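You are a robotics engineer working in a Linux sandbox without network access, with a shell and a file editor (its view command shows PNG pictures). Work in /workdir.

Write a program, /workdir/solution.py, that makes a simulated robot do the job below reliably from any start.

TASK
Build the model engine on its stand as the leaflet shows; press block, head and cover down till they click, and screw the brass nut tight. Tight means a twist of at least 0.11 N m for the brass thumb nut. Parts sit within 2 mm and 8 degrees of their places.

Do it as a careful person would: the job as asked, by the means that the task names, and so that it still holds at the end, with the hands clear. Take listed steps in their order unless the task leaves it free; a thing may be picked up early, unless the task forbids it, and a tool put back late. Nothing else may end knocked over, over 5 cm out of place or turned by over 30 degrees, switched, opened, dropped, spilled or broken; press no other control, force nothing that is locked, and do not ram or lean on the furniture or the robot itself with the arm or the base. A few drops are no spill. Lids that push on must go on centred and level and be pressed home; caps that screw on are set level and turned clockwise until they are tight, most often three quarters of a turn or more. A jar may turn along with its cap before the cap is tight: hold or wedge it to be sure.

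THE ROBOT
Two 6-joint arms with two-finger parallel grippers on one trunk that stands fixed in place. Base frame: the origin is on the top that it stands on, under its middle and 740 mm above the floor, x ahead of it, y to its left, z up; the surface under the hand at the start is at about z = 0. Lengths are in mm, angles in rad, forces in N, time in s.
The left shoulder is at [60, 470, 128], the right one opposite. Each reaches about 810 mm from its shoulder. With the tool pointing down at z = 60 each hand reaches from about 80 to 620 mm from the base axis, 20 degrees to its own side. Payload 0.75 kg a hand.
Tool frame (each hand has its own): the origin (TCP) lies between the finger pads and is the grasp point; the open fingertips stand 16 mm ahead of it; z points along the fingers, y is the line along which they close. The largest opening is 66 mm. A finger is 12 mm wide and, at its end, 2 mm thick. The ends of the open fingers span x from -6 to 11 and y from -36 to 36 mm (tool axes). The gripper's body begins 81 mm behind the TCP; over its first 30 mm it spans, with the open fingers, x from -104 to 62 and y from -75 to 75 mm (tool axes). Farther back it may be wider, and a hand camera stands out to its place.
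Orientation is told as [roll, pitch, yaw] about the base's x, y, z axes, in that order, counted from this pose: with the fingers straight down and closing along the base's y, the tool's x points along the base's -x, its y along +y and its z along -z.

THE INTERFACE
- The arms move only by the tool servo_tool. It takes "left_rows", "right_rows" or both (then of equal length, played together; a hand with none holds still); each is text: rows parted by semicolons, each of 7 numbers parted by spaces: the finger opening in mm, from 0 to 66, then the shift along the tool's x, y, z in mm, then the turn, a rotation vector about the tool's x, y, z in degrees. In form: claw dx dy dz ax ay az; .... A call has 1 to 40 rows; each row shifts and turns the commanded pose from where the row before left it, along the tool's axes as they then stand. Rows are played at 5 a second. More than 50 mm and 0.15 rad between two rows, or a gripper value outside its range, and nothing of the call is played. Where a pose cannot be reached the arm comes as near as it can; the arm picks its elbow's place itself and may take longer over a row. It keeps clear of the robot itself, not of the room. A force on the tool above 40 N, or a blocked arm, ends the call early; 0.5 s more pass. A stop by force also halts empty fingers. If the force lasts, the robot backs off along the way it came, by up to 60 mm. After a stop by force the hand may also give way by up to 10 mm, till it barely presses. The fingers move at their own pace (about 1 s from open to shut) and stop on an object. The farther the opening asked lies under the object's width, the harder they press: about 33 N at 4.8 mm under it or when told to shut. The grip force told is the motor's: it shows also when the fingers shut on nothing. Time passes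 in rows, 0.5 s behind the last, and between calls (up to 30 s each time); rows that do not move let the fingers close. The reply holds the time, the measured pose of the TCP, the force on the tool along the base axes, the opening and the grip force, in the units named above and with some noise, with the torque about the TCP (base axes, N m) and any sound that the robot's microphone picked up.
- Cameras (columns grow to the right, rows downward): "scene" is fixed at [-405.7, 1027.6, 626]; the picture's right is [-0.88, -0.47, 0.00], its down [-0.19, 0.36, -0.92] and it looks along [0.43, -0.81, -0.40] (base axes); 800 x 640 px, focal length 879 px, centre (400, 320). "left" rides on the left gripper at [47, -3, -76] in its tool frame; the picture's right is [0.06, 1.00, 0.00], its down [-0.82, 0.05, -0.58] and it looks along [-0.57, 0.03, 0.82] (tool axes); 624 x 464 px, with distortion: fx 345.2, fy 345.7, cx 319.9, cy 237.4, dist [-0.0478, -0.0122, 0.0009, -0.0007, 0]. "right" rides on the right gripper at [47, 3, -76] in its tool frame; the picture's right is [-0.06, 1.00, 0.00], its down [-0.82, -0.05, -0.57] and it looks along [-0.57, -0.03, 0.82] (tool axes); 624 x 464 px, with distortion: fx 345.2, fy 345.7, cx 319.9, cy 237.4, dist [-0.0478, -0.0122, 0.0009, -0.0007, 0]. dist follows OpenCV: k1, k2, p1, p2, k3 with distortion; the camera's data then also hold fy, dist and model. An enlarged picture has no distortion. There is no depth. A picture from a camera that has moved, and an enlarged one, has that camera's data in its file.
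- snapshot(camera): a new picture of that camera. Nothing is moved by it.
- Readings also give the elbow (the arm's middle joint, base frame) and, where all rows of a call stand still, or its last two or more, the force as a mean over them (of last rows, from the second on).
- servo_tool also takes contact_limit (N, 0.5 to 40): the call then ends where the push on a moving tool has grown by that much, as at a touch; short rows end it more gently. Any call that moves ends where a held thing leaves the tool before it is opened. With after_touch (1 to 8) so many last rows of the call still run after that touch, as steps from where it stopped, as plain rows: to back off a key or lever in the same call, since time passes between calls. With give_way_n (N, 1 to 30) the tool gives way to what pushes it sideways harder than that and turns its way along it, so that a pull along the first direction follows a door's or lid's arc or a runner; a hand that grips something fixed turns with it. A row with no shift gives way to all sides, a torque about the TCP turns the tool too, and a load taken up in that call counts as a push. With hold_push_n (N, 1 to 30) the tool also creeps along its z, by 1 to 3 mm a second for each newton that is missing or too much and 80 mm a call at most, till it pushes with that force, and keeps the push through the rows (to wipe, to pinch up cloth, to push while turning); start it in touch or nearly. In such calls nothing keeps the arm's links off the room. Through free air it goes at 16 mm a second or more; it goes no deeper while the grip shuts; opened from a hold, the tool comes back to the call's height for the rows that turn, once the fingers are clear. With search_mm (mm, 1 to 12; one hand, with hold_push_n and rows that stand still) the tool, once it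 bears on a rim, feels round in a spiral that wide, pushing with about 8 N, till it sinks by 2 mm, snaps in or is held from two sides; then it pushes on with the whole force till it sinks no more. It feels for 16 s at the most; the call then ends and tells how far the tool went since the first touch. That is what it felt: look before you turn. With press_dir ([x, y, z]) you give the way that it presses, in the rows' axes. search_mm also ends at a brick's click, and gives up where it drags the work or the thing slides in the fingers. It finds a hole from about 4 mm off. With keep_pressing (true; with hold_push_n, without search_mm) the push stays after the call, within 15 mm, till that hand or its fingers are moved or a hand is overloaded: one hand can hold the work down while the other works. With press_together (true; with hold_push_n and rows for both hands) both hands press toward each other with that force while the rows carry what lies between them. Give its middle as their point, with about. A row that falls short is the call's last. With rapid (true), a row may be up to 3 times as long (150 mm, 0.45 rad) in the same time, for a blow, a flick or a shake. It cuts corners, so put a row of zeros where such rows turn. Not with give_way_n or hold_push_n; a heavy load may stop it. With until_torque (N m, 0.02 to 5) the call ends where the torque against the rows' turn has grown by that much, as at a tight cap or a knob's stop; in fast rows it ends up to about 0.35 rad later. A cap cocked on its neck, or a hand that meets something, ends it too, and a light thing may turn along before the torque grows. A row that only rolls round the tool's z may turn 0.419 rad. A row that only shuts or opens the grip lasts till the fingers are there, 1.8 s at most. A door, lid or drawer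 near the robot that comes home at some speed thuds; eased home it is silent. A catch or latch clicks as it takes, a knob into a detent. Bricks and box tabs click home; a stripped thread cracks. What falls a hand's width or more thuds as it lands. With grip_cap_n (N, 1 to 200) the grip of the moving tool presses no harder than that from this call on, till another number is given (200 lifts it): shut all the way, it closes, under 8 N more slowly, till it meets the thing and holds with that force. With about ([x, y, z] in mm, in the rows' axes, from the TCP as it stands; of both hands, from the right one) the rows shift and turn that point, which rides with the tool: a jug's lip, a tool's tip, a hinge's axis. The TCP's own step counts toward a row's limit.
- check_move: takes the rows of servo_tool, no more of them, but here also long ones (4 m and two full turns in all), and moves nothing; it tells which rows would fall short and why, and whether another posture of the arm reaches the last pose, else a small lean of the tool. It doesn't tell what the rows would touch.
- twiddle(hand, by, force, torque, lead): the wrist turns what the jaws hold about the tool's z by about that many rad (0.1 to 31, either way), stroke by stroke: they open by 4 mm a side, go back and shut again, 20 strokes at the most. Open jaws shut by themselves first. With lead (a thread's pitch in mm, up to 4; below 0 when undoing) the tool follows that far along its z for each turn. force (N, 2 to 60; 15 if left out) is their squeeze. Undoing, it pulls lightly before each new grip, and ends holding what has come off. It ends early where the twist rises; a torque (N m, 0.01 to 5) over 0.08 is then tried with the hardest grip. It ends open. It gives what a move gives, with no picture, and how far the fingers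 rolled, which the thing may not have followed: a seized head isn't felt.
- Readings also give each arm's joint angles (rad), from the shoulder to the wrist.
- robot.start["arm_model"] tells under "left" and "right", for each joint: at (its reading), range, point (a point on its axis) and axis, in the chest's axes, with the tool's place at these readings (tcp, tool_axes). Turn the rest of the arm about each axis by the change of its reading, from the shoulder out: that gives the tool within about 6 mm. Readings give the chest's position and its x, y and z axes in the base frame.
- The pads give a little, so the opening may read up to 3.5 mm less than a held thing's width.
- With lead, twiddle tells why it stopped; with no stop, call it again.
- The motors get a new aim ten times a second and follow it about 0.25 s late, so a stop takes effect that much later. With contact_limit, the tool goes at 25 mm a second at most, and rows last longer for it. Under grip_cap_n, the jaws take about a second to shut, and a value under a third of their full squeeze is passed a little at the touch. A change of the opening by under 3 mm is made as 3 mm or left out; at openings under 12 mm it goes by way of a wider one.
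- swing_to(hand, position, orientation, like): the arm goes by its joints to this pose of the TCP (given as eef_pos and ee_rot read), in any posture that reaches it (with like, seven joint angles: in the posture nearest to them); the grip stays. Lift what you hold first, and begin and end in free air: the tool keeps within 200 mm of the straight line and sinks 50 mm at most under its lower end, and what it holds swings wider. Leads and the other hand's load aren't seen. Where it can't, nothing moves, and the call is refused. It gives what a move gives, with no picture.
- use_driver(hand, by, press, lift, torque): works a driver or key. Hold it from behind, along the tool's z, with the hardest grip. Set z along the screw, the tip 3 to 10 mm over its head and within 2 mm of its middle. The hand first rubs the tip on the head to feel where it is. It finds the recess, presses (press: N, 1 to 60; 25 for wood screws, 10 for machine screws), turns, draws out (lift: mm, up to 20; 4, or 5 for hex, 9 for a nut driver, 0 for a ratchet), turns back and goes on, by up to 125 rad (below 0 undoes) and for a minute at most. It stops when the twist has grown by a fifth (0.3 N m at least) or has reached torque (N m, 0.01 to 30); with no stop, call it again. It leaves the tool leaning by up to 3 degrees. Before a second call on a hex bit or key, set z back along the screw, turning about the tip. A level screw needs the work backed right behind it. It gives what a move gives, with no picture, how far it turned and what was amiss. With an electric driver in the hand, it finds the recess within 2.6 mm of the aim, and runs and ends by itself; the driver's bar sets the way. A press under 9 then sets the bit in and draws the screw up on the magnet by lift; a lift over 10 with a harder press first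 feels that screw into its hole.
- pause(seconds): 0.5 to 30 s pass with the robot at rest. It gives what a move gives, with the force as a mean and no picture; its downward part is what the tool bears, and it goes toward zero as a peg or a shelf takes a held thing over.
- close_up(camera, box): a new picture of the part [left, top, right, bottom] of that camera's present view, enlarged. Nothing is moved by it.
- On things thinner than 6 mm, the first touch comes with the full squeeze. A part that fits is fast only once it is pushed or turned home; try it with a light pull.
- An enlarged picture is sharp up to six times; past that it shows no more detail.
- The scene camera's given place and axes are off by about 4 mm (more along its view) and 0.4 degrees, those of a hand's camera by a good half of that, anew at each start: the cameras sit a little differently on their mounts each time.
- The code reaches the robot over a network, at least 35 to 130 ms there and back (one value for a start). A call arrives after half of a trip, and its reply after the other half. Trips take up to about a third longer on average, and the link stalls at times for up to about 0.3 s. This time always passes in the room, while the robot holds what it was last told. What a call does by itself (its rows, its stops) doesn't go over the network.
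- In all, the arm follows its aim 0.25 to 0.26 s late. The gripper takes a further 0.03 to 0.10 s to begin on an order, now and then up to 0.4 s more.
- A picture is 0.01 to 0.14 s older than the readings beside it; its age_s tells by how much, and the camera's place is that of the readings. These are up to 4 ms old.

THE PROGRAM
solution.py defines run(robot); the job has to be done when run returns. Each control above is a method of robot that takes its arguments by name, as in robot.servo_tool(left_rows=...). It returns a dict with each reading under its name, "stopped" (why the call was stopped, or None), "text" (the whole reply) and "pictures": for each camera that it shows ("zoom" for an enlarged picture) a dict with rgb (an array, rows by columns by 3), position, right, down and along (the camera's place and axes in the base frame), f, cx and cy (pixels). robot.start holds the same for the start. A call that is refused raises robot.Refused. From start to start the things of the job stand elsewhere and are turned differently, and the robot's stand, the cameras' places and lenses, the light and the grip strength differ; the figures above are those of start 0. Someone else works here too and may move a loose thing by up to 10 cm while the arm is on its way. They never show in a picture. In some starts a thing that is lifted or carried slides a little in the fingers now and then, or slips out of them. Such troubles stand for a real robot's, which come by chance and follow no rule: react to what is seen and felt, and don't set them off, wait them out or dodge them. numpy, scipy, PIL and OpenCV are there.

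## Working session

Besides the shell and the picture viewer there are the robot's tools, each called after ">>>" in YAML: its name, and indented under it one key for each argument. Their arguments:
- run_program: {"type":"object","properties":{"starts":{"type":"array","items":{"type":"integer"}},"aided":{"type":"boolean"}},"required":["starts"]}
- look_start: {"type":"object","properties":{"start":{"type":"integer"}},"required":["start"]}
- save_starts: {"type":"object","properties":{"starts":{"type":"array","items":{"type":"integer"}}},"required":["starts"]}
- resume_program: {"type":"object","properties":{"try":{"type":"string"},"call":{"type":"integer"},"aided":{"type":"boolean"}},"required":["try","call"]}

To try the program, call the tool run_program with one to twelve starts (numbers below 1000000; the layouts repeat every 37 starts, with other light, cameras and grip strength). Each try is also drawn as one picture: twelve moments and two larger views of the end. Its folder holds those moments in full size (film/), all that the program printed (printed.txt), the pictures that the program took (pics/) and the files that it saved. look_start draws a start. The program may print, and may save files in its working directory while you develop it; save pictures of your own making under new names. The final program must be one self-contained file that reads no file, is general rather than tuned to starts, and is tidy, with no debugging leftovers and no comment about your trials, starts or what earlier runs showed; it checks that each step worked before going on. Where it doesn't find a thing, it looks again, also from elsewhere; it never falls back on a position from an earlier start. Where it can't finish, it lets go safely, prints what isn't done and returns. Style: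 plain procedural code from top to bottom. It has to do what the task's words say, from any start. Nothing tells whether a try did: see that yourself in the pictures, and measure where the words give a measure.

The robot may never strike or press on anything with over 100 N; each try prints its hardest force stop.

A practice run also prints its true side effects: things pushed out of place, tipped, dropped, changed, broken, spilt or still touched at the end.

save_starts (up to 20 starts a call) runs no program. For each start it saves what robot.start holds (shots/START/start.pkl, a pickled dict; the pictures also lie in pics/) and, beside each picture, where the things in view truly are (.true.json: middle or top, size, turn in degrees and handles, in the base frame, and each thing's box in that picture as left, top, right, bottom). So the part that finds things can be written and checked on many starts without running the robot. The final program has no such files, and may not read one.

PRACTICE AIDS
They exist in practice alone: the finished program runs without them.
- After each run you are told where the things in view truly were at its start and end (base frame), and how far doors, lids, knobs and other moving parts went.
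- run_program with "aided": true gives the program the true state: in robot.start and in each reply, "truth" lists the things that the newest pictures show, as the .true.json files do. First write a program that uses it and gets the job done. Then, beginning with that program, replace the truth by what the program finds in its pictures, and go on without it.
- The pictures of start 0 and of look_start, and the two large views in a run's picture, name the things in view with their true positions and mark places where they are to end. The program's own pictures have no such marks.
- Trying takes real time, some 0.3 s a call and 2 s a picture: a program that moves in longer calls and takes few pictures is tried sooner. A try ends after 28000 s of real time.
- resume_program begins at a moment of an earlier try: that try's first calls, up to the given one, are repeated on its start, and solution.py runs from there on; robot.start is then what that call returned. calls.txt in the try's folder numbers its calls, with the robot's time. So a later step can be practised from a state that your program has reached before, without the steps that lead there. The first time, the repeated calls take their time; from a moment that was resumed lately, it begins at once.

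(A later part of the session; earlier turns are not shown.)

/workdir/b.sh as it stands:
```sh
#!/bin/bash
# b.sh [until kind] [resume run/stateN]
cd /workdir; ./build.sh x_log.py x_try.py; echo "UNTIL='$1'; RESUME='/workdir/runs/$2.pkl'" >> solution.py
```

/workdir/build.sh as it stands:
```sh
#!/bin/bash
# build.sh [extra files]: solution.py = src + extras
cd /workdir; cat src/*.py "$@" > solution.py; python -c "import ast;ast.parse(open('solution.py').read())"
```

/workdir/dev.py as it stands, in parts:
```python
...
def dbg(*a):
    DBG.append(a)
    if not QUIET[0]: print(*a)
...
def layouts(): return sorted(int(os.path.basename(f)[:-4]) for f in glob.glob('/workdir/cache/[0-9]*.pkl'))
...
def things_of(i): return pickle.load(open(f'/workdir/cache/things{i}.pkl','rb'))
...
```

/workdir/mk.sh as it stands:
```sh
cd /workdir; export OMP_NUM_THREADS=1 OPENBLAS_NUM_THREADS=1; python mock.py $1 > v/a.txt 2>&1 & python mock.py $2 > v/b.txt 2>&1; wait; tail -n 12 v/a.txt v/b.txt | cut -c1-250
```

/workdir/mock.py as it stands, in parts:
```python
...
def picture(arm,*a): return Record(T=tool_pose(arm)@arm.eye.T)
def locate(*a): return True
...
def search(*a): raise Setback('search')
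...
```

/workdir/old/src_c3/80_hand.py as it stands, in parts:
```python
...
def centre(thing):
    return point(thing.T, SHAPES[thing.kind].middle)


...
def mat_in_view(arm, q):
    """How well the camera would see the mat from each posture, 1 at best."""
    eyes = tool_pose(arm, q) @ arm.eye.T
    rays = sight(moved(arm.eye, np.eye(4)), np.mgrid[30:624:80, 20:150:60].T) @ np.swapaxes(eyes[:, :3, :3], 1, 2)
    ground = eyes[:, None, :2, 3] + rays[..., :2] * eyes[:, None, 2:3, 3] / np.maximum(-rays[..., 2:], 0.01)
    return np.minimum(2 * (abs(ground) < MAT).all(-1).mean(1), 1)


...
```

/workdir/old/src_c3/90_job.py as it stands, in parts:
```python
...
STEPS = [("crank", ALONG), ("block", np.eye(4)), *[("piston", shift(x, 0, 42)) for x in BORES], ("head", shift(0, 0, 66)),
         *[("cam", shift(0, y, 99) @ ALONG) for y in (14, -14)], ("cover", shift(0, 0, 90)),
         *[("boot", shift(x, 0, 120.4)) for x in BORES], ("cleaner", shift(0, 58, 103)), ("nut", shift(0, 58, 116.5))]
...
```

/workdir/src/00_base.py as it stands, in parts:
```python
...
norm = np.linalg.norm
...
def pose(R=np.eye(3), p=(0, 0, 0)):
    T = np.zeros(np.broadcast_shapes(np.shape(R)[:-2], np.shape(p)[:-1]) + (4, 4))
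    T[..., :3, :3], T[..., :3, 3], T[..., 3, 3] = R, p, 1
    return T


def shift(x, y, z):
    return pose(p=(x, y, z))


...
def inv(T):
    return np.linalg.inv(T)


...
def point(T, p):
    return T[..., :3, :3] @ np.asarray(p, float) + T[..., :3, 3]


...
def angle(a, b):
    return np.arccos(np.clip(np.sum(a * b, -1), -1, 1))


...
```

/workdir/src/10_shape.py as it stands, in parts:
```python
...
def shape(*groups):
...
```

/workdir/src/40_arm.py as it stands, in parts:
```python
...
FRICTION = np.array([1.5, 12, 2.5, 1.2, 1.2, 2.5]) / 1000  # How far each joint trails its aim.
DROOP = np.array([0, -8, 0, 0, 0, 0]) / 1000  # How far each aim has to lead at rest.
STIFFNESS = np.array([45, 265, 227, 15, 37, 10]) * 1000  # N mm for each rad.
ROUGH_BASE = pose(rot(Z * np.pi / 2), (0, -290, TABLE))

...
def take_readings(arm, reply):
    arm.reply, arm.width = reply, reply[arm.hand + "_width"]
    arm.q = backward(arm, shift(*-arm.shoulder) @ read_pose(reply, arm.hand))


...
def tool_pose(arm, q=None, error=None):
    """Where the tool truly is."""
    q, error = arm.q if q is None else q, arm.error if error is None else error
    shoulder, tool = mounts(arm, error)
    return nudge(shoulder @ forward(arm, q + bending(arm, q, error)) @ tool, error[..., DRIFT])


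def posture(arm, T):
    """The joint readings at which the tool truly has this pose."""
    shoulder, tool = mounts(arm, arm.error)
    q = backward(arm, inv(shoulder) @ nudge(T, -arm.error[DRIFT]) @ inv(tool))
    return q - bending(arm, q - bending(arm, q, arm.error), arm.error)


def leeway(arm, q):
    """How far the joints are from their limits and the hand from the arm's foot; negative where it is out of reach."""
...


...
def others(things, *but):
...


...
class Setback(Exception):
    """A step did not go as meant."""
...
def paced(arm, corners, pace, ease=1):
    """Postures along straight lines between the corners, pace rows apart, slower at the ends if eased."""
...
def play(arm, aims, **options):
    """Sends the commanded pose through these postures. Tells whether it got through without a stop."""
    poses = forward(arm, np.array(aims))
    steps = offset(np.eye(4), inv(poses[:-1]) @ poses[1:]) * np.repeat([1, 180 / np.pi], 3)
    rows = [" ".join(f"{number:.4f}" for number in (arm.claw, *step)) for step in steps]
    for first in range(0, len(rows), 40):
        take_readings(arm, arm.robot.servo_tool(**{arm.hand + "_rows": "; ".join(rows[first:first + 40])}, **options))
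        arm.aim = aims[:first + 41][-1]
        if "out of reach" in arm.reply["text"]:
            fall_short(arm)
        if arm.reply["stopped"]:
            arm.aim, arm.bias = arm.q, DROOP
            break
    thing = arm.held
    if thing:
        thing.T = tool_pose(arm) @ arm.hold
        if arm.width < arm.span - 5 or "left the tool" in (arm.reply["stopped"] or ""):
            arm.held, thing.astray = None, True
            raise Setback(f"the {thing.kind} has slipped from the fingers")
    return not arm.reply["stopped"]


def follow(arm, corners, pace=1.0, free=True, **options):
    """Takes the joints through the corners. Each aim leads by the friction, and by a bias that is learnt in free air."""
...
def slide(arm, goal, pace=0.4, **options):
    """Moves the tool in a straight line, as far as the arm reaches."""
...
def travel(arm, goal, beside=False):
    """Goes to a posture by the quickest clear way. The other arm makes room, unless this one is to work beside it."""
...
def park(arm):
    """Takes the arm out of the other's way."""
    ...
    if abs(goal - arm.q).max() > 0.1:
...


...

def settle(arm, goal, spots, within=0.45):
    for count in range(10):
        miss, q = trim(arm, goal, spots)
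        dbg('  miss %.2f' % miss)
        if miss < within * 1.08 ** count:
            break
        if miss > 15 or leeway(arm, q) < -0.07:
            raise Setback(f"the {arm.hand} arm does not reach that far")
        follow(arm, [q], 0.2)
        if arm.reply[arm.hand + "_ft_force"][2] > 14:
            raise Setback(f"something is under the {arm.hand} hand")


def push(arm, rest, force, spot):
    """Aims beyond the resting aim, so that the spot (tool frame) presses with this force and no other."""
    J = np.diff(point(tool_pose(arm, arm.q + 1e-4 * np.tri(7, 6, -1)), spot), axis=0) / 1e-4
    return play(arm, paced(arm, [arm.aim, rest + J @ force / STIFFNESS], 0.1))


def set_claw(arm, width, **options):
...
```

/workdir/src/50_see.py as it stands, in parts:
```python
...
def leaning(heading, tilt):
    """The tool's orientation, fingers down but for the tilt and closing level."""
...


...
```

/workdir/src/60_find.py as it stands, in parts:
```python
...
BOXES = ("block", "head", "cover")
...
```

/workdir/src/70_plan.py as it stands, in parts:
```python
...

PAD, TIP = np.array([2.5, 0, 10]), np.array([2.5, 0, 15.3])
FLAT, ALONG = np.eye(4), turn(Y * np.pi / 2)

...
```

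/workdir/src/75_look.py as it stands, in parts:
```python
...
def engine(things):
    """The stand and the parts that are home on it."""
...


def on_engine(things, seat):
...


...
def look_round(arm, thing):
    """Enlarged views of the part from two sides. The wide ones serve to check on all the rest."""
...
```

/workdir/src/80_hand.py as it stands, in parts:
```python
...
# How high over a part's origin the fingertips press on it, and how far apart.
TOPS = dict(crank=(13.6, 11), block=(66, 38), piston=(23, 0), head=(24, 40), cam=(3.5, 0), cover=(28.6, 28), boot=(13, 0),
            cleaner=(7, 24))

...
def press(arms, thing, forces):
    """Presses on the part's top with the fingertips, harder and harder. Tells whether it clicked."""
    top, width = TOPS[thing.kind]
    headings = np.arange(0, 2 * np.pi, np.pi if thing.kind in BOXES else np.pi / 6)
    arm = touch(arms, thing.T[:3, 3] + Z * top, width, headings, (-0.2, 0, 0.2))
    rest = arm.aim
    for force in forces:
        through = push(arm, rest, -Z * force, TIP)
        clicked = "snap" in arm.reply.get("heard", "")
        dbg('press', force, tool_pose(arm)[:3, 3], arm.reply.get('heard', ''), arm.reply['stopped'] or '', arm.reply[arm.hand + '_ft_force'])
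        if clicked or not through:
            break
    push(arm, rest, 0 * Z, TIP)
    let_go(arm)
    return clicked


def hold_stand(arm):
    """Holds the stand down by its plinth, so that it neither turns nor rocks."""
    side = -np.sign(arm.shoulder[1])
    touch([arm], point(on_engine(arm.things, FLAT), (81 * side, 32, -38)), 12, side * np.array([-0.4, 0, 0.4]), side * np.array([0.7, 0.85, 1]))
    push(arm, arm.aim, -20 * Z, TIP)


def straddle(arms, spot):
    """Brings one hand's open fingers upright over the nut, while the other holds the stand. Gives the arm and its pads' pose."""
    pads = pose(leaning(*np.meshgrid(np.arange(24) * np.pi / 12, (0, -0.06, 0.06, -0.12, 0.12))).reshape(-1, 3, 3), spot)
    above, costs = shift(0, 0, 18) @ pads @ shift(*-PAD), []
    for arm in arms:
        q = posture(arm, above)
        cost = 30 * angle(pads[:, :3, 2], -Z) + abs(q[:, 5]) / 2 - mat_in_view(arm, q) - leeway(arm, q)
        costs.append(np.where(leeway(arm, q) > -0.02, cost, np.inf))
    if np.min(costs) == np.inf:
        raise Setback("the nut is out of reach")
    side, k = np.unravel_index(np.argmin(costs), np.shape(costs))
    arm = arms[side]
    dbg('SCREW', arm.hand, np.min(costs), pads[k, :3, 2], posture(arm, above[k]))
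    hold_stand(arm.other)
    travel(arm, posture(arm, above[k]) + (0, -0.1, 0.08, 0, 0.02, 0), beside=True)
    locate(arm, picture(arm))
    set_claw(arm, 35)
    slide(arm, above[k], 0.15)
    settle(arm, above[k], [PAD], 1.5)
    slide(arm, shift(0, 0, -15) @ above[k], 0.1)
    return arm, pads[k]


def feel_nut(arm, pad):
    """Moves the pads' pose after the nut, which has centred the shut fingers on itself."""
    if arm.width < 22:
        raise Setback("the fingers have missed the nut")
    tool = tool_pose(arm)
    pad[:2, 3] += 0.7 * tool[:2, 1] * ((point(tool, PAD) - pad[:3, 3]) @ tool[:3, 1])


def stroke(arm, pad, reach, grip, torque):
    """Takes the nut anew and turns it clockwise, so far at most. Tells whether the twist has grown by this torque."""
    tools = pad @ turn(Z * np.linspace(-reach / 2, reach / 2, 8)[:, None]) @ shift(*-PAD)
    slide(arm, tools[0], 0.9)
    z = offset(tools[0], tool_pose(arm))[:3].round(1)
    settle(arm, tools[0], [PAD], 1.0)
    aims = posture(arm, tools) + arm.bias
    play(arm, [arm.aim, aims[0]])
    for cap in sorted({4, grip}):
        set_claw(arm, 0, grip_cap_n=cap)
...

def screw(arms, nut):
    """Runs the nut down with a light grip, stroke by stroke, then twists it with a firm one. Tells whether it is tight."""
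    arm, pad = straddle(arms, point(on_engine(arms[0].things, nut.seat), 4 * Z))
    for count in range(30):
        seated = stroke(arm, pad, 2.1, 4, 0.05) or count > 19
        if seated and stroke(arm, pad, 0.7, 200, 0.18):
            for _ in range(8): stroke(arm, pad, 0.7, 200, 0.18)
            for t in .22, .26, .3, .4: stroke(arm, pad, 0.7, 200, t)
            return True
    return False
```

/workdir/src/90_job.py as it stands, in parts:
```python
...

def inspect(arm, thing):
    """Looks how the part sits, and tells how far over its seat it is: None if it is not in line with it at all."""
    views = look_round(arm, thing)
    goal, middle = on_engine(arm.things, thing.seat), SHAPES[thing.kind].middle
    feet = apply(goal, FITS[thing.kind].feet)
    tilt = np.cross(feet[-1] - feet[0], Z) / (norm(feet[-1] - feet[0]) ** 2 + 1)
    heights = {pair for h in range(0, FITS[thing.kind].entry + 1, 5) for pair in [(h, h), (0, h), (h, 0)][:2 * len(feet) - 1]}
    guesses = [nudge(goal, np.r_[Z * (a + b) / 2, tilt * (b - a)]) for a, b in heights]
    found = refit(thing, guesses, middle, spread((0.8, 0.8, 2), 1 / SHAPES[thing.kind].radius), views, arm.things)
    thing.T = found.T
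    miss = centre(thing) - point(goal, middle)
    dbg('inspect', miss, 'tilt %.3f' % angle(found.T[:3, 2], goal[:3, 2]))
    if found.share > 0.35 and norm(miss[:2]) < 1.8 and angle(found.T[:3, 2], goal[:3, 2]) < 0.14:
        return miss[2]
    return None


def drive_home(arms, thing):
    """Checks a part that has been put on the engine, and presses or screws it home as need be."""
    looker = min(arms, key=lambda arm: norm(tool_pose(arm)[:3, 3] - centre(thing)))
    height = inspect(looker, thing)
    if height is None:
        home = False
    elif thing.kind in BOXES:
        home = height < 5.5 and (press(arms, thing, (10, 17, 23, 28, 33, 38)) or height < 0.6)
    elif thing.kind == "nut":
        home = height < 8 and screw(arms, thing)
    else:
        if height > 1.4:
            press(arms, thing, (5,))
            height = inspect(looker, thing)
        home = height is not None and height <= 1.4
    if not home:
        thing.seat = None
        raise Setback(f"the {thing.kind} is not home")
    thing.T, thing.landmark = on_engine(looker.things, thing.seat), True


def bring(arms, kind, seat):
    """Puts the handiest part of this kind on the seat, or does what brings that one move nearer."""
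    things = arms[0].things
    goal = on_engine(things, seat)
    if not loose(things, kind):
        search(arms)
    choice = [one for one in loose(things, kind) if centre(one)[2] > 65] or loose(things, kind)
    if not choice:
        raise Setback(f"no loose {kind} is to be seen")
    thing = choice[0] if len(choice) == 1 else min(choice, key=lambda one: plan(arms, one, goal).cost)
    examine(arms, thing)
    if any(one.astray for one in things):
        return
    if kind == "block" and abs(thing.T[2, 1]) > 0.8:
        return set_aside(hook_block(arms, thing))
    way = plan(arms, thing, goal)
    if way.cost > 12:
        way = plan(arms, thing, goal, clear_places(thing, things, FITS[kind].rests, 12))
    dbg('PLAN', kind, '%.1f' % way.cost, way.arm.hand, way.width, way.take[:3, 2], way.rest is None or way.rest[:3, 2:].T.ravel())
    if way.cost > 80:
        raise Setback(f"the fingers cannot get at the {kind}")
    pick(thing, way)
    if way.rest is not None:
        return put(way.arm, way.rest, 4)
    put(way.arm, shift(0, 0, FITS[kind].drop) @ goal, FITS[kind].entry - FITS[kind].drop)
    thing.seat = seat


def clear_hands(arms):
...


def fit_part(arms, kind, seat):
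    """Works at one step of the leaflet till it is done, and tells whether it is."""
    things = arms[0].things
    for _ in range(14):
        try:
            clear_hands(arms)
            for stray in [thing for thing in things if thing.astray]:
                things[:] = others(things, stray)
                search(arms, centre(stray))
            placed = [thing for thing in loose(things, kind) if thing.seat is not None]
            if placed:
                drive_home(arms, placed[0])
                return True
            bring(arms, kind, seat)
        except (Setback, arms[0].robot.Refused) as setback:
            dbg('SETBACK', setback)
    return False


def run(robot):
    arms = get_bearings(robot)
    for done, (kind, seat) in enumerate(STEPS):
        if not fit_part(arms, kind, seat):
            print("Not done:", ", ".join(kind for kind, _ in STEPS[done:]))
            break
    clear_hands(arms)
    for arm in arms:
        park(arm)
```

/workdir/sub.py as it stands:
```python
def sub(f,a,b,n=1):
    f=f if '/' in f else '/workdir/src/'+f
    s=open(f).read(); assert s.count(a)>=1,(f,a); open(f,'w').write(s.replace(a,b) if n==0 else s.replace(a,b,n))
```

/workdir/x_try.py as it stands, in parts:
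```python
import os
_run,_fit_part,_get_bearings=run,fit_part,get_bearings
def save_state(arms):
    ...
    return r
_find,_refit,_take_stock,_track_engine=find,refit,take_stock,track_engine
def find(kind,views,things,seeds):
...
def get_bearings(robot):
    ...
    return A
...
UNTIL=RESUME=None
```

```bash
cd /workdir; cat mock.py
```

```text
# kinematic smoke test: ideal vision, no contacts
exec(open('dev.py').read())
def show(*a): pass
A0=open('runs/017_start0/state32.pkl','rb').read() if os.path.exists('runs/017_start0/state32.pkl') else open(sorted(glob.glob('runs/017_start0/state*.pkl'))[0],'rb').read()
class Mock:
    class Refused(Exception): pass
    def __init__(s,A): s.A=A; s.C={a.hand:shift(*a.shoulder)@forward(a,a.q) for a in A}; s.w={a.hand:66. for a in A}; s.min=0; s.t=0
    def servo_tool(s,**k):
        r=dict(stopped=None,heard='snap')
        for h in s.C:
            for row in k.get(h+'_rows','').split(';') if h+'_rows' in k else []:
                x=np.array(row.split(),float); assert norm(x[1:4])<50 and norm(np.radians(x[4:]))<.15,row
                s.C[h]=s.C[h]@pose(rot(np.radians(x[4:])),x[1:4]); s.w[h]=max(x[0],s.min if x[0]==0 else 0); s.t+=.2
            T=s.C[h]; r.update({h+'_eef_pos':T[:3,3],h+'_ee_rot':Rotation.from_matrix(T[:3,:3]@DOWN).as_euler('xyz'),h+'_width':s.w[h],h+'_ft_force':[0,0,0],h+'_torque':[0,0,0],h+'_grip_force':0})
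        s.t+=.6; return r
FRICTION=FRICTION*0
_grasp=grasp
def grasp(arm,thing,hold,width): arm.robot.min=width-1; _grasp(arm,thing,hold,width)
def picture(arm,*a): return Record(T=tool_pose(arm)@arm.eye.T)
def locate(*a): return True
def without(v,t): return v
def note_strays(*a): pass
def track_engine(*a): pass
def sightings(*a): return []
def search(*a): raise Setback('search')
def likeness(*a): return [[.5]]
def screw(*a): return True
def find(kind,views,things,seeds): return Record(T=seeds[0],match=.6,share=.7,support=99)
def refit(thing,guesses,*a): return Record(T=guesses[0],share=.7,support=99)
QUIET[0]=True
if __name__=='__main__':
  for i in map(int,sys.argv[1:]):
    A,_=pickle.loads(A0); old=things_of(i); DBG.clear(); t0=time.process_time()
    things=old
    for a,o in zip(A,A[::-1]):
        a.things,a.other=things,o; a.error*=0; a.bias*=0; a.error[:3]=things[1].T[:3,3]-ROUGH_BASE[:3,3]; a.aim=a.q=np.array([-0.35*np.sign(a.shoulder[1]),-.3,1.75,0,1.55,0])
    R=Mock(A)
    for a in A: a.robot=R
    bad=next((k for k,s in STEPS if not fit_part(A,k,s)),None)
    print(i,'failed',bad,'%.0fs cpu %.0f'%(R.t,time.process_time()-t0),[('%.0f'%d[1],d[2],'%.2f'%d[3]) for d in DBG if d[0]=='HOOK'][:2],{str(d[1]) for d in DBG if d[0]=='SETBACK'},'worst put %.0f'%max(d[1] for d in DBG if d[0]=='put'),flush=True)
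```

```bash
cd /workdir && cp -r src old/src_c7 && cat > /tmp/e1.py <<'E'
from sub import sub
sub('40_arm.py','''        if arm.reply["stopped"]:
            arm.aim, arm.bias = arm.q, DROOP
            break
''','''        if arm.reply["stopped"]:
            for one in arm, arm.other:  # A stop puts the aims of both arms where they are.
                take_readings(one, arm.reply)
                one.aim, one.bias = one.q, DROOP
            break
''')
sub('40_arm.py','''def settle(arm, goal, spots, within=0.45):
    for count''','''def settle(arm, goal, spots, within=0.45):
    loads = [0]
    for count''')
sub('40_arm.py','''        if arm.reply[arm.hand + "_ft_force"][2] > 14:
''','''        loads.append(arm.reply[arm.hand + "_ft_force"][2])
        if min(loads[-2:]) > 14:
''')
sub('40_arm.py','''def push(arm, rest, force, spot):
    """Aims beyond the resting aim, so that the spot (tool frame) presses with this force and no other."""
    J = np.diff(point(tool_pose(arm, arm.q + 1e-4 * np.tri(7, 6, -1)), spot), axis=0) / 1e-4
    return play(arm, paced(arm, [arm.aim, rest + J @ force / STIFFNESS], 0.1))
''','''def sweeps(arm, spot):
    """How a spot (tool frame) moves with each joint."""
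    return np.diff(point(tool_pose(arm, arm.q + 1e-4 * np.tri(7, 6, -1)), spot), axis=0) / 1e-4


def push(arm, rest, force):
    """Aims beyond the resting aim, so that the fingertips press straight down with this force."""
    return play(arm, paced(arm, [arm.aim, rest - force * sweeps(arm, TIP)[:, 2] / STIFFNESS], 0.1))
''')
sub('70_plan.py','''PAD, TIP = np.array([2.5, 0, 10]), np.array([2.5, 0, 15.3])
''','')
sub('40_arm.py','''ROUGH_BASE = pose(''','''PAD, TIP = np.array([2.5, 0, 10]), np.array([2.5, 0, 15.3])
ROUGH_BASE = pose(''')
s=open('src/80_hand.py').read()
s=s.replace('push(arm, rest, -Z * force, TIP)','push(arm, rest, force)').replace('push(arm, rest, 0 * Z, TIP)','push(arm, rest, 0)').replace('push(arm, arm.aim, -20 * Z, TIP)','push(arm, arm.aim, HOLDING)')
s=s.replace('''boot=(13, 0),
            cleaner=(7, 24))''','''boot=(13, 0))
HOLDING = 20  # The force on the stand while the nut is turned.''')
s=s[:s.index('def straddle')]+'''def straddle(arms, spot):
    """Brings one hand's open fingers over the nut, nearly upright, while the other holds the stand. Gives that arm.

    A straight elbow makes the hand's height unsteady, so a slight lean is worth while to bend it.
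    """
    R = leaning(*np.meshgrid(np.arange(24) * np.pi / 12, np.linspace(-0.16, 0.16, 9))).reshape(-1, 3, 3)
    tools, costs = pose(R, spot + 15 * Z - R @ PAD), []
    for arm in arms:
        q = posture(arm, tools)
        cost = 60 * angle(R[:, :, 2], -Z) ** 2 + 3 / (q[:, 2] - 0.15) + (q[:, 5] / 1.8) ** 8 - mat_in_view(arm, q)
        costs.append(np.where(leeway(arm, q) > 0, cost, np.inf))
    if np.min(costs) == np.inf:
        raise Setback("the nut is out of reach")
    side, k = np.unravel_index(np.argmin(costs), np.shape(costs))
    arm = arms[side]
    dbg('SCREW', arm.hand, np.min(costs), tools[k, :3, 2], posture(arm, tools[k]))
    hold_stand(arm.other)
    travel(arm, posture(arm, tools[k]) + (0, -0.1, 0.08, 0, 0.02, 0), beside=True)
    locate(arm, picture(arm))
    set_claw(arm, 35)
    slide(arm, tools[k], 0.15)
    settle(arm, shift(0, 0, -4) @ tools[k], [PAD], 1.5)
    return arm


def rolled(arm, spot, rolls):
    """Postures with these rolls and with the pads at the spot. The shoulder, which sticks, has no part in it."""
    q = np.c_[np.tile(arm.q[:5], (len(rolls), 1)), rolls]
    q[:, 2:5] += (spot - point(tool_pose(arm, q), PAD)) @ inv(sweeps(arm, PAD)[2:5])
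    return q


def feel_nut(arm, spot):
    """Moves the spot after the nut, which has centred the shut fingers on itself."""
    if arm.width < 22:
        raise Setback("the fingers have missed the nut")
    tool = tool_pose(arm)
    spot[:2] += 0.7 * tool[:2, 1] * ((point(tool, PAD) - spot)[:2] @ tool[:2, 1])


def stroke(arm, spot, rolls, grip, torque):
    """Takes the nut anew and turns it through the rolls. Tells whether the twist has grown by this torque on the way."""
    z=[]
    for _ in range(6):
        follow(arm, rolled(arm, spot, np.linspace(arm.q[5], rolls[0], 6)), 0.9)
        z.append((point(tool_pose(arm), PAD) - spot).round(1))
        if norm((point(tool_pose(arm), PAD) - spot) / (1.3, 1.3, 2.5)) < 1:
            break
    for cap in sorted({4, grip}):
        set_claw(arm, 0, grip_cap_n=cap)
        feel_nut(arm, spot)
    play(arm, paced(arm, [arm.aim, *rolled(arm, spot, rolls) + arm.bias], 0.9 if grip < 10 else 0.15), until_torque=torque)
    stop = arm.reply["stopped"] or ""
    dbg('stroke', grip, *z, 'w', arm.width, (point(tool_pose(arm), PAD) - spot).round(1), spot.round(1), 'q %.2f' % (arm.q[5] - rolls[0]), arm.reply.get('heard') or '', stop[28:42], [(*map(int, t['centre']), int(t['yaw'])) for t in LOG.robot.truth if 'nut' in t['name']], [int(t['yaw']) for t in LOG.robot.truth if 'boot' in t['name']], arm.reply[arm.other.hand + '_ft_force'][2])
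    if stop:
        push(arm.other, arm.other.aim, HOLDING)
    feel_nut(arm, spot)
    set_claw(arm, 35)
    return "torque" in stop


def screw(arms, nut, height):
    """Runs the nut down from this height with a light grip, then twists it with a firm one. Tells whether it is tight."""
    spot = point(on_engine(arms[0].things, nut.seat), 5.8 * Z)
    arm, lowest = straddle(arms, spot), spot[2]
    long, short = (arm.q[5] + np.linspace(-half, half, 8) for half in (1.05, 0.35))
    for count in range(26):
        spot[2] = lowest + max(min(height, 4) - 0.3 * count, 0)
        seated = stroke(arm, spot, long, 4, 0.05) or count > 19
        if seated and stroke(arm, spot, short, 200, 0.18):
            EXP(arm, spot, short)
            return True
    return False


'''
open('src/80_hand.py','w').write(s)
E
python /tmp/e1.py 2>&1 || (cp /tmp/e1.py . && python e1.py); cat > /tmp/m.py <<'E'
s=open('mock.py').read()
s=s.replace("r=dict(stopped=None,heard='snap')","r=dict(stopped='the torque' if k.get('until_torque') else None,heard='snap',text='')").replace("a.bias*=0;","a.bias=DROOP; a.berth=0;").replace("FRICTION=FRICTION*0","FRICTION=FRICTION*0; DROOP=DROOP*0\nLOG=Record(robot=Record(truth=[]))\ndef EXP(*a): pass")
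s=s.replace("def screw(*a): return True","_screw=screw\ndef screw(arms,*a): arms[0].robot.min=25; return _screw(arms,*a)")
s=s.replace("'worst put","[d[1:] for d in DBG if d[0]=='SCREW'][-1:],[d[1:3] for d in DBG if d[0]=='touch'][-1:],'worst put")
open('mock.py','w').write(s)
E
python /tmp/m.py; cat dev.py; ls cache; ls runs/020_start10/state*
```

```text
import pickle,sys,json,time,re,glob,os
for f in sorted(glob.glob('/workdir/src/*.py')): exec(compile(open(f).read(),f,'exec'))
np.set_printoptions(precision=2,suppress=True,linewidth=200)
def draw(view,shown,others=(),k=1,label=None):
    im=np.clip(view.rgb,0,255).astype(np.uint8)[:,:,::-1].copy()
    if k!=1: im=cv2.resize(im,None,fx=k,fy=k,interpolation=cv2.INTER_CUBIC)
    if len(shown):
      m=marks_in(view,shown,others)
      for a,b,l in zip(project(view,m[:,:3]),project(view,m[:,:3]+m[:,3:6]),m[:,6]):
        d=unit(b-a)*1.5;a=(a+.5)*k-.5
        cv2.line(im,tuple(((a-d)*16).astype(int).tolist()),tuple(((a+d)*16).astype(int).tolist()),[(255,0,255),(255,255,0),(0,0,255)][int(l)],1,cv2.LINE_AA,4)
    if label: cv2.putText(im,label,(3,14),0,.5,(0,0,0),3);cv2.putText(im,label,(3,14),0,.5,(255,255,255),1)
    return im
def sheet(ims,cols=3,out='/workdir/v/a.png',w=None):
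    if w: ims=[cv2.resize(i,(w,int(i.shape[0]*w/i.shape[1])),interpolation=cv2.INTER_AREA) for i in ims]
    H=max(i.shape[0] for i in ims);W=max(i.shape[1] for i in ims)
    ims=[np.pad(i,((0,H-i.shape[0]),(0,W-i.shape[1]),(0,0))) for i in ims]
    while len(ims)%cols: ims.append(ims[0]*0)
    cv2.imwrite(out,np.vstack([np.hstack(ims[k:k+cols]) for k in range(0,len(ims),cols)]))
def load(path):
    d=pickle.load(open(path,'rb'))
    for v in d['views']:
        v.rgb=cv2.imdecode(v.rgb,-1).astype(np.float32); v.free=v.free.astype(np.float32); colour_view(v)
    return d
MR=np.repeat([1,1000],3); QUIET=[False]; DBG=[]
def dbg(*a):
    DBG.append(a)
    if not QUIET[0]: print(*a)
def read_log(path):
    f=open(path+'/log.pkl','rb')
    while True:
        try: name,k,r=pickle.load(f)
        except EOFError: return
        for p in (r.get('pictures') or {}).values(): p['rgb']=cv2.imdecode(p['rgb'],-1)
        yield name,k,r
def fixed_things(): return [Record(kind='room',T=np.eye(4),landmark=False),Record(kind='robot',T=ROUGH_BASE,landmark=False),Record(kind='leaflet',T=shift(0,175,TABLE),landmark=False),
      Record(kind='mat',T=np.eye(4),landmark=True),Record(kind='plinth',T=SUMP,landmark=True,seat=FLAT),Record(kind='sump',T=SUMP,landmark=True,seat=FLAT)]
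def replay(path):
    log=read_log(path); rb=Record(start=next(log)[2]); rb.snapshot=lambda camera:rb.pic
    things=fixed_things(); A={h:make_arm(rb,h,things) for h in('left','right')}; views=[]; truth={}
    for name,k,r in log:
        for t in r.get('truth',[]):
            if not any(n==t['name'] and norm(np.subtract(c,t['centre']))<4 for n,c in truth): truth[(t['name'],tuple(t['centre']))]=t
        if name=='servo_tool':
            for a in A.values(): take_readings(a,r)
        if name=='snapshot':
            rb.pic=r; a=A[k['camera']]
            if not hasattr(a,'eye'): mount_camera(a); continue
            v=picture(a)
            if locate(a,v): views.append(v)
    return list(A.values()),things,views,list(truth.values())
def cached(i):
    V,T,B=pickle.load(open(f'/workdir/cache/{i}.pkl','rb'))
    for v in V: v.screens=[]; v.rgb=v.rgb.astype(np.float32); v.free=v.free.astype(np.float32); colour_view(v)
    things=fixed_things(); things[1].T=B
    return V,T,things
def layouts(): return sorted(int(os.path.basename(f)[:-4]) for f in glob.glob('/workdir/cache/[0-9]*.pkl'))
def crop(v,c,rad,shown=(),size=120,label=None):
    k=size/2/(rad*v.focal[0]/norm(c-v.T[:3,3]));p=project(v,c);M=np.array([[k,0,size/2-k*p[0]],[0,k,size/2-k*p[1]]])
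    w=lambda a:cv2.warpAffine(a,M,(size,size),flags=cv2.INTER_LINEAR)
    return draw(Record(screens=[],T=v.T,rgb=w(v.rgb),free=w(v.free),mat=w(v.mat),lens=v.lens,focal=v.focal*k,centre=v.centre*k+M[:,2]),shown,label=label)
def seeing(V,c,things=()): return sorted([v for v in V if sample(v.free,project(v,c[None]+np.r_[np.eye(3),-np.eye(3)]*10)).min()>.9 and not hidden(c[None],v.T[:3,3],things)[0]],key=lambda v:norm(v.T[:3,3]-c))
PAL=np.array([(255,0,255),(0,130,0),(130,170,200),(40,60,110),(255,0,0),(0,0,255),(0,120,255),(0,255,255),(0,150,150),(255,255,255),(0,0,0)],np.uint8)
def joint_log(path,hand):
    log=read_log(path); rb=Record(start=next(log)[2]); a=make_arm(rb,hand,[]); C=forward(a,a.q); out=[]
    for n,(name,k,r) in enumerate(log,1):
        if hand+'_eef_pos' not in r: continue
        take_readings(a,r)
        if hand+'_rows' in k:
            for row in k[hand+'_rows'].split(';'):
                x=np.array(row.split(),float); C=C@pose(rot(np.radians(x[4:])),x[1:4])
            if r['stopped']: C=forward(a,a.q)
            out.append(Record(n=n,t=r['t'],q=a.q,aim=backward(a,C),rows=k[hand+'_rows'].count(';')+1,F=np.array(r[hand+'_ft_force']),M=np.array(r[hand+'_torque']),r=r))
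    return a,out
def top_map(things,label='',k=.5):
    im=np.full((int(620*k),int(1000*k),3),200,np.uint8); px=lambda P:((np.asarray(P)[...,:2]*[1,-1]+[500,280])*k).astype(int)
    cv2.rectangle(im,tuple(px(-MAT).tolist()),tuple(px(MAT).tolist()),(90,130,90),-1)
    P=np.vstack([np.c_[apply(t.T,SHAPES[t.kind].skin[:,:3]),SHAPES[t.kind].skin[:,7]] for t in things if t.kind!='room'])
    for p in P[np.argsort(P[:,2])]: cv2.circle(im,tuple(px(p).tolist()),2 if p[3]in(0,2,4,5) else 1,[(150,150,150),*PAL[1:].tolist(),(230,230,230)][int(p[3])],-1)
    for t in things:
        if t.kind=='block': cv2.arrowedLine(im,tuple(px(point(t.T,(0,0,33))).tolist()),tuple(px(point(t.T,(0,0,110))).tolist()),(0,0,255),2)
    cv2.putText(im,label,(3,20),0,.7,(0,0,0),2); return im
def things_of(i): return pickle.load(open(f'/workdir/cache/things{i}.pkl','rb'))
import zlib
def case(pattern):
    k=pickle.loads(zlib.decompress(open(pattern if os.path.exists(pattern) else sorted(glob.glob('/workdir/runs/*'+pattern+'*'))[-1],'rb').read()))
    for v in k['views']: v.rgb=cv2.imdecode(v.rgb,-1).astype(np.float32)
    return Record(**k)
def show(*a): pass
0.pkl
1.pkl
10.pkl
11.pkl
12.pkl
14.pkl
17.pkl
2.pkl
28.pkl
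3.pkl
30.pkl
34.pkl
4.pkl
5.pkl
6.pkl
7.pkl
8.pkl
9.pkl
things0.pkl
things1.pkl
things10.pkl
things11.pkl
things12.pkl
things14.pkl
things17.pkl
things2.pkl
things28.pkl
things3.pkl
things30.pkl
things34.pkl
things4.pkl
things5.pkl
things6.pkl
things7.pkl
things8.pkl
things9.pkl
runs/020_start10/state1149.pkl
runs/020_start10/state158.pkl
runs/020_start10/state205.pkl
runs/020_start10/state254.pkl
runs/020_start10/state298.pkl
runs/020_start10/state33.pkl
runs/020_start10/state342.pkl
runs/020_start10/state406.pkl
runs/020_start10/state455.pkl
runs/020_start10/state504.pkl
runs/020_start10/state666.pkl
runs/020_start10/state715.pkl
runs/020_start10/state765.pkl
runs/020_start10/state810.pkl
runs/020_start10/state856.pkl
runs/020_start10/state86.pkl
runs/020_start10/state927.pkl
```

```bash
cd /workdir && cat > e1.py <<'E'
from sub import sub
s=open('src/80_hand.py').read()
s=s[:s.index('def screw')]+'''def screw(arms, nut):
    """Runs the nut down with a light grip, stroke by stroke, then twists it with a firm one. Tells whether it is tight."""
    spot = point(on_engine(arms[0].things, nut.seat), 6 * Z)
    arm = straddle(arms, spot)
    long, short = (arm.q[5] + np.linspace(-half, half, 8) for half in (1.05, 0.35))
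    for count in range(26):
        seated = stroke(arm, spot, long, 4, 0.05) or count > 19
        if seated and stroke(arm, spot, short, 200, 0.18):
            EXP(arm, spot, short)
            return True
    return False


'''
open('src/80_hand.py','w').write(s)
s=open('src/90_job.py').read()
s=s.replace('''def inspect(arm, thing):''','''def inspect(arms, thing):''').replace('''    views = look_round(arm, thing)
    goal, middle''','''    arm = min(arms, key=lambda one: norm(tool_pose(one)[:3, 3] - centre(thing)))
    views = look_round(arm, thing)
    goal, middle''')
s=s[:s.index('def drive_home')]+'''def drive_home(arms, thing):
    """Checks a part that has been put on the engine, and presses it home as need be. The nut need only sit on its thread."""
    height = inspect(arms, thing)
    if height is None:
        home = False
    elif thing.kind in BOXES:
        home = height < 5.5 and (press(arms, thing, (10, 17, 23, 28, 33, 38)) or height < 0.6)
    else:
        if height > 1.4 and thing.kind in TOPS:
            press(arms, thing, (5,))
            height = inspect(arms, thing)
        home = height is not None and height <= (8 if thing.kind == "nut" else 1.4)
    if not home:
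        thing.seat = None
        raise Setback(f"the {thing.kind} is not home")
    thing.T, thing.landmark = on_engine(arms[0].things, thing.seat), True


'''+s[s.index('def bring'):s.index('def fit_part')]+'''def fit_part(arms, kind, seat):
    """Does what is next for one step of the leaflet, and tells whether that step is done."""
    things = arms[0].things
    for stray in [thing for thing in things if thing.astray]:
        things[:] = others(things, stray)
        search(arms, centre(stray))
    for thing in things:
        if thing.kind == kind and np.array_equal(thing.seat, seat):
            if not thing.landmark:
                drive_home(arms, thing)
            return True
    bring(arms, kind, seat)
    return False


def tighten(arms):
    """Screws the nut on, and tells whether it is tight and all the way down."""
    nut = next(part for part in engine(arms[0].things) if part.kind == "nut")
    tight = screw(arms, nut)
    clear_hands(arms)
    return tight and (inspect(arms, nut) or 0) < 2


def withdraw(arms):
    for arm in arms:
        park(arm)
    return True


def persist(tries, work, arms, *details):
    """Goes at a piece of work with empty hands till it tells that it is done, so many times at most."""
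    for _ in range(tries):
        try:
            clear_hands(arms)
            if work(arms, *details):
                return True
        except (Setback, arms[0].robot.Refused) as setback:
            dbg('SETBACK', setback)
    return False


def assemble(arms):
    """Works through the leaflet, and gives the parts that are still to be fitted."""
    for done, step in enumerate(STEPS):
        if not persist(14, fit_part, arms, *step):
            return [kind for kind, _ in STEPS[done:]]
    return []


def run(robot):
    arms = get_bearings(robot)
    missing, tight = assemble(arms), False
    if not missing:
        tight = persist(4, tighten, arms)
        for part in engine(arms[0].things):
            part.landmark = part.kind != "boot"  # The boots sit loosely, so they are checked once more.
        missing = assemble(arms)
    persist(3, withdraw, arms)
    if missing:
        print("Not fitted:", ", ".join(missing))
    if not tight:
        print("The nut is not tight.")
'''
open('src/90_job.py','w').write(s)
s=open('x_try.py').read()
s=s[:s.index('def fit_part')].replace('_fit_part,','_persist,').replace('run,fit_part,','run,persist,')+'''def persist(tries,work,arms,*d):
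    if d and any(t.kind==d[0] and np.allclose(t.seat,d[1]) for t in engine(arms[0].things)): return True
    kind=d[0] if d else work.__name__
    for a in arms: a.eye.rgb=a.eye.rgb.astype(np.uint8)
    dbg('=== STEP',kind); save_state(arms)
    if kind==UNTIL: return False
    return _persist(min(tries,TRIES),work,arms,*d)
TRIES=99
def EXP(*a): pass
'''+s[s.index('_find,_refit'):]
open('x_try.py','w').write(s)
s=open('mock.py').read()
s=s.replace("bad=next((k for k,s in STEPS if not fit_part(A,k,s)),None)","bad=assemble(A)[:1] or not persist(2,tighten,A)")
open('mock.py','w').write(s)
E
python e1.py; python - <<'E'
exec(open('/workdir/dev.py').read())
for i in layouts(): print(i, things_of(i)[1].T[:3,3], end='; ')
E
time bash mk.sh "0 10 3" "11 4 7"
```

```text
0 [   6.97 -220.48  -11.29]; 1 [   7.7  -218.79  -10.76]; 2 [   3.03 -215.34  -10.21]; 3 [   5.71 -319.52   -8.69]; 4 [   3.9  -219.71   -9.05]; 5 [   3.88 -265.11   -9.09]; 6 [   3.31 -319.1   -10.27]; 7 [   5.24 -317.23   -9.73]; 8 [   6.74 -320.41   -9.84]; 9 [   5.18 -223.97  -10.28]; 10 [   4.34 -312.6   -10.33]; 11 [ -45.93 -367.05  -10.25]; 12 [   4.94 -319.23  -10.36]; 14 [   4.66 -323.21   -9.57]; 17 [   6.51 -311.35   -9.36]; 28 [   3.89 -320.85  -10.35]; 30 [   3.36 -225.37   -9.68]; 34 [ -46.19 -370.53  -11.13]; ==> v/a.txt <==
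0 failed ['crank'] 422s cpu 88 [] {'the crank is not home'} [] [('left', np.float64(1.1279954404536934))] worst put 6
10 failed ['crank'] 428s cpu 64 [] {'the crank is not home'} [] [('left', np.float64(1.1457865111020833))] worst put 13
3 failed ['crank'] 421s cpu 72 [] {'the crank is not home'} [] [('left', np.float64(1.1452713097182767))] worst put 6

==> v/b.txt <==
11 failed ['crank'] 498s cpu 57 [] {'the crank is not home'} [] [('right', np.float64(1.1348652362765261))] worst put 9
4 failed ['crank'] 420s cpu 74 [] {'the crank is not home'} [] [('left', np.float64(1.1278392635058727))] worst put 10
7 failed ['crank'] 430s cpu 74 [] {'the crank is not home'} [] [('left', np.float64(1.1459292929872))] worst put 9
real	3m46.887s
user	6m38.203s
sys	0m32.726s
```

```bash
cd /workdir && sed -i 's/def refit(thing,guesses,\*a): return Record(T=guesses\[0\]/def refit(thing,guesses,*a): return Record(T=min(guesses,key=lambda T:T[2,3]+0*T[0,0]) if isinstance(guesses,list) else guesses[0]/' mock.py && time bash mk.sh "0 10 5" "11 3"
```

```text
==> v/a.txt <==
0 failed False 957s cpu 106 [('2', 'left', '0.55')] set() [('left', np.float64(2.7100087520046787), array([ 0.04,  0.01, -1.  ]), array([-1.26,  0.45,  0.98, -0.  ,  1.68,  0.05]))] [('right', np.float64(1.794968194117968))] worst put 6
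10 failed False 817s cpu 65 [] set() [('left', np.float64(4.359453750733331), array([ 0.1 ,  0.06, -0.99]), array([-1.1 ,  0.55,  0.82,  0.01,  1.66, -0.05]))] [('right', np.float64(1.7276036929341672))] worst put 13
5 failed ['cleaner'] 765s cpu 122 [] {'the fingers cannot get at the cleaner'} [] [('left', np.float64(1.5366426765414876))] worst put 9

==> v/b.txt <==
11 failed ['piston'] 238s cpu 14 [] {'search'} [] [('right', np.float64(1.5484964066944902))] worst put 9
3 failed False 926s cpu 80 [('3', 'left', '1.05')] set() [('left', np.float64(4.425826333176598), array([ 0.1 ,  0.06, -0.99]), array([-1.09,  0.56,  0.81,  0.  ,  1.66, -0.04]))] [('right', np.float64(1.7250729611744695))] worst put 6
real	4m54.722s
user	6m15.891s
sys	0m12.584s
```

```bash
cd /workdir && ./b.sh '' 020_start10/state927 && cat >> solution.py <<'E'
TRIES=3
E
```

```text
(no output)
```

>>> resume_program:
  try: "020_start10"
  call: 927
  aided: true

```text
start 10: the program ran to its end; ended at 1923 s after 292 calls; force stops 0; side effects: motor filter broken; picture: runs/034_start10/film.png
truly, at the start (base frame, mm): crankshaft middle [285.0, 223.0, 34.0], turned -90.0 degrees; piston middle [212.0, 327.0, 23.0], turned -114.0 degrees; piston middle [212.0, 242.0, 36.0], turned -90.0 degrees; piston middle [162.0, 119.0, 23.0], turned -4.0 degrees; piston middle [455.0, 246.0, 22.0], turned -141.0 degrees; camshaft middle [258.0, -208.0, 25.0], turned -90.0 degrees; camshaft middle [308.0, -208.0, 25.0], turned -90.0 degrees; spark plug boot middle [353.0, -188.0, 23.0], turned -142.0 degrees; spark plug boot middle [474.0, -298.0, 13.0], turned 30.0 degrees; spark plug boot middle [225.0, -202.0, 23.0], turned -122.0 degrees; spark plug boot middle [212.0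, -312.0, 23.0], turned 96.0 degrees; air cleaner middle [382.0, -275.0, 17.0], turned 169.0 degrees; cylinder block middle [390.0, 223.0, 48.0], turned -90.0 degrees; cylinder head middle [411.0, 45.0, 39.0], turned -90.0 degrees; cam cover middle [420.0, -135.0, 24.0], turned -90.0 degrees; brass thumb nut middle [355.0, -68.0, 17.0], turned 9.0 degrees
truly, at the end (base frame, mm): crankshaft middle [254.0, -6.0, 68.0], turned -89.0 degrees; camshaft middle [239.0, -14.0, 167.0], turned -90.0 degrees; spark plug boot middle [265.0, 44.0, 195.0], turned 89.0 degrees; spark plug boot middle [165.0, -50.0, 11.0], turned 101.0 degrees; spark plug boot middle [268.0, -13.0, 195.0], turned 135.0 degrees; spark plug boot middle [253.0, 8.0, 190.0], turned -60.0 degrees; air cleaner middle [-9055.0, 13046.0, -60733.0], turned 135.0 degrees; cylinder block middle [254.0, -6.0, 106.0], turned -89.0 degrees; cylinder head middle [276.0, -6.0, 163.0], turned -90.0 degrees; cam cover middle [254.0, -6.0, 174.0], turned -90.0 degrees; brass thumb nut middle [312.0, -6.0, 185.0], turned 5.0 degrees; engine project board middle [321.0, 2.0, 20.0], turned -90.0 degrees; engine stand middle [269.0, -6.0, 76.0], turned -89.0 degrees
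Not fitted: boot, boot, boot, boot, cleaner, nut
```

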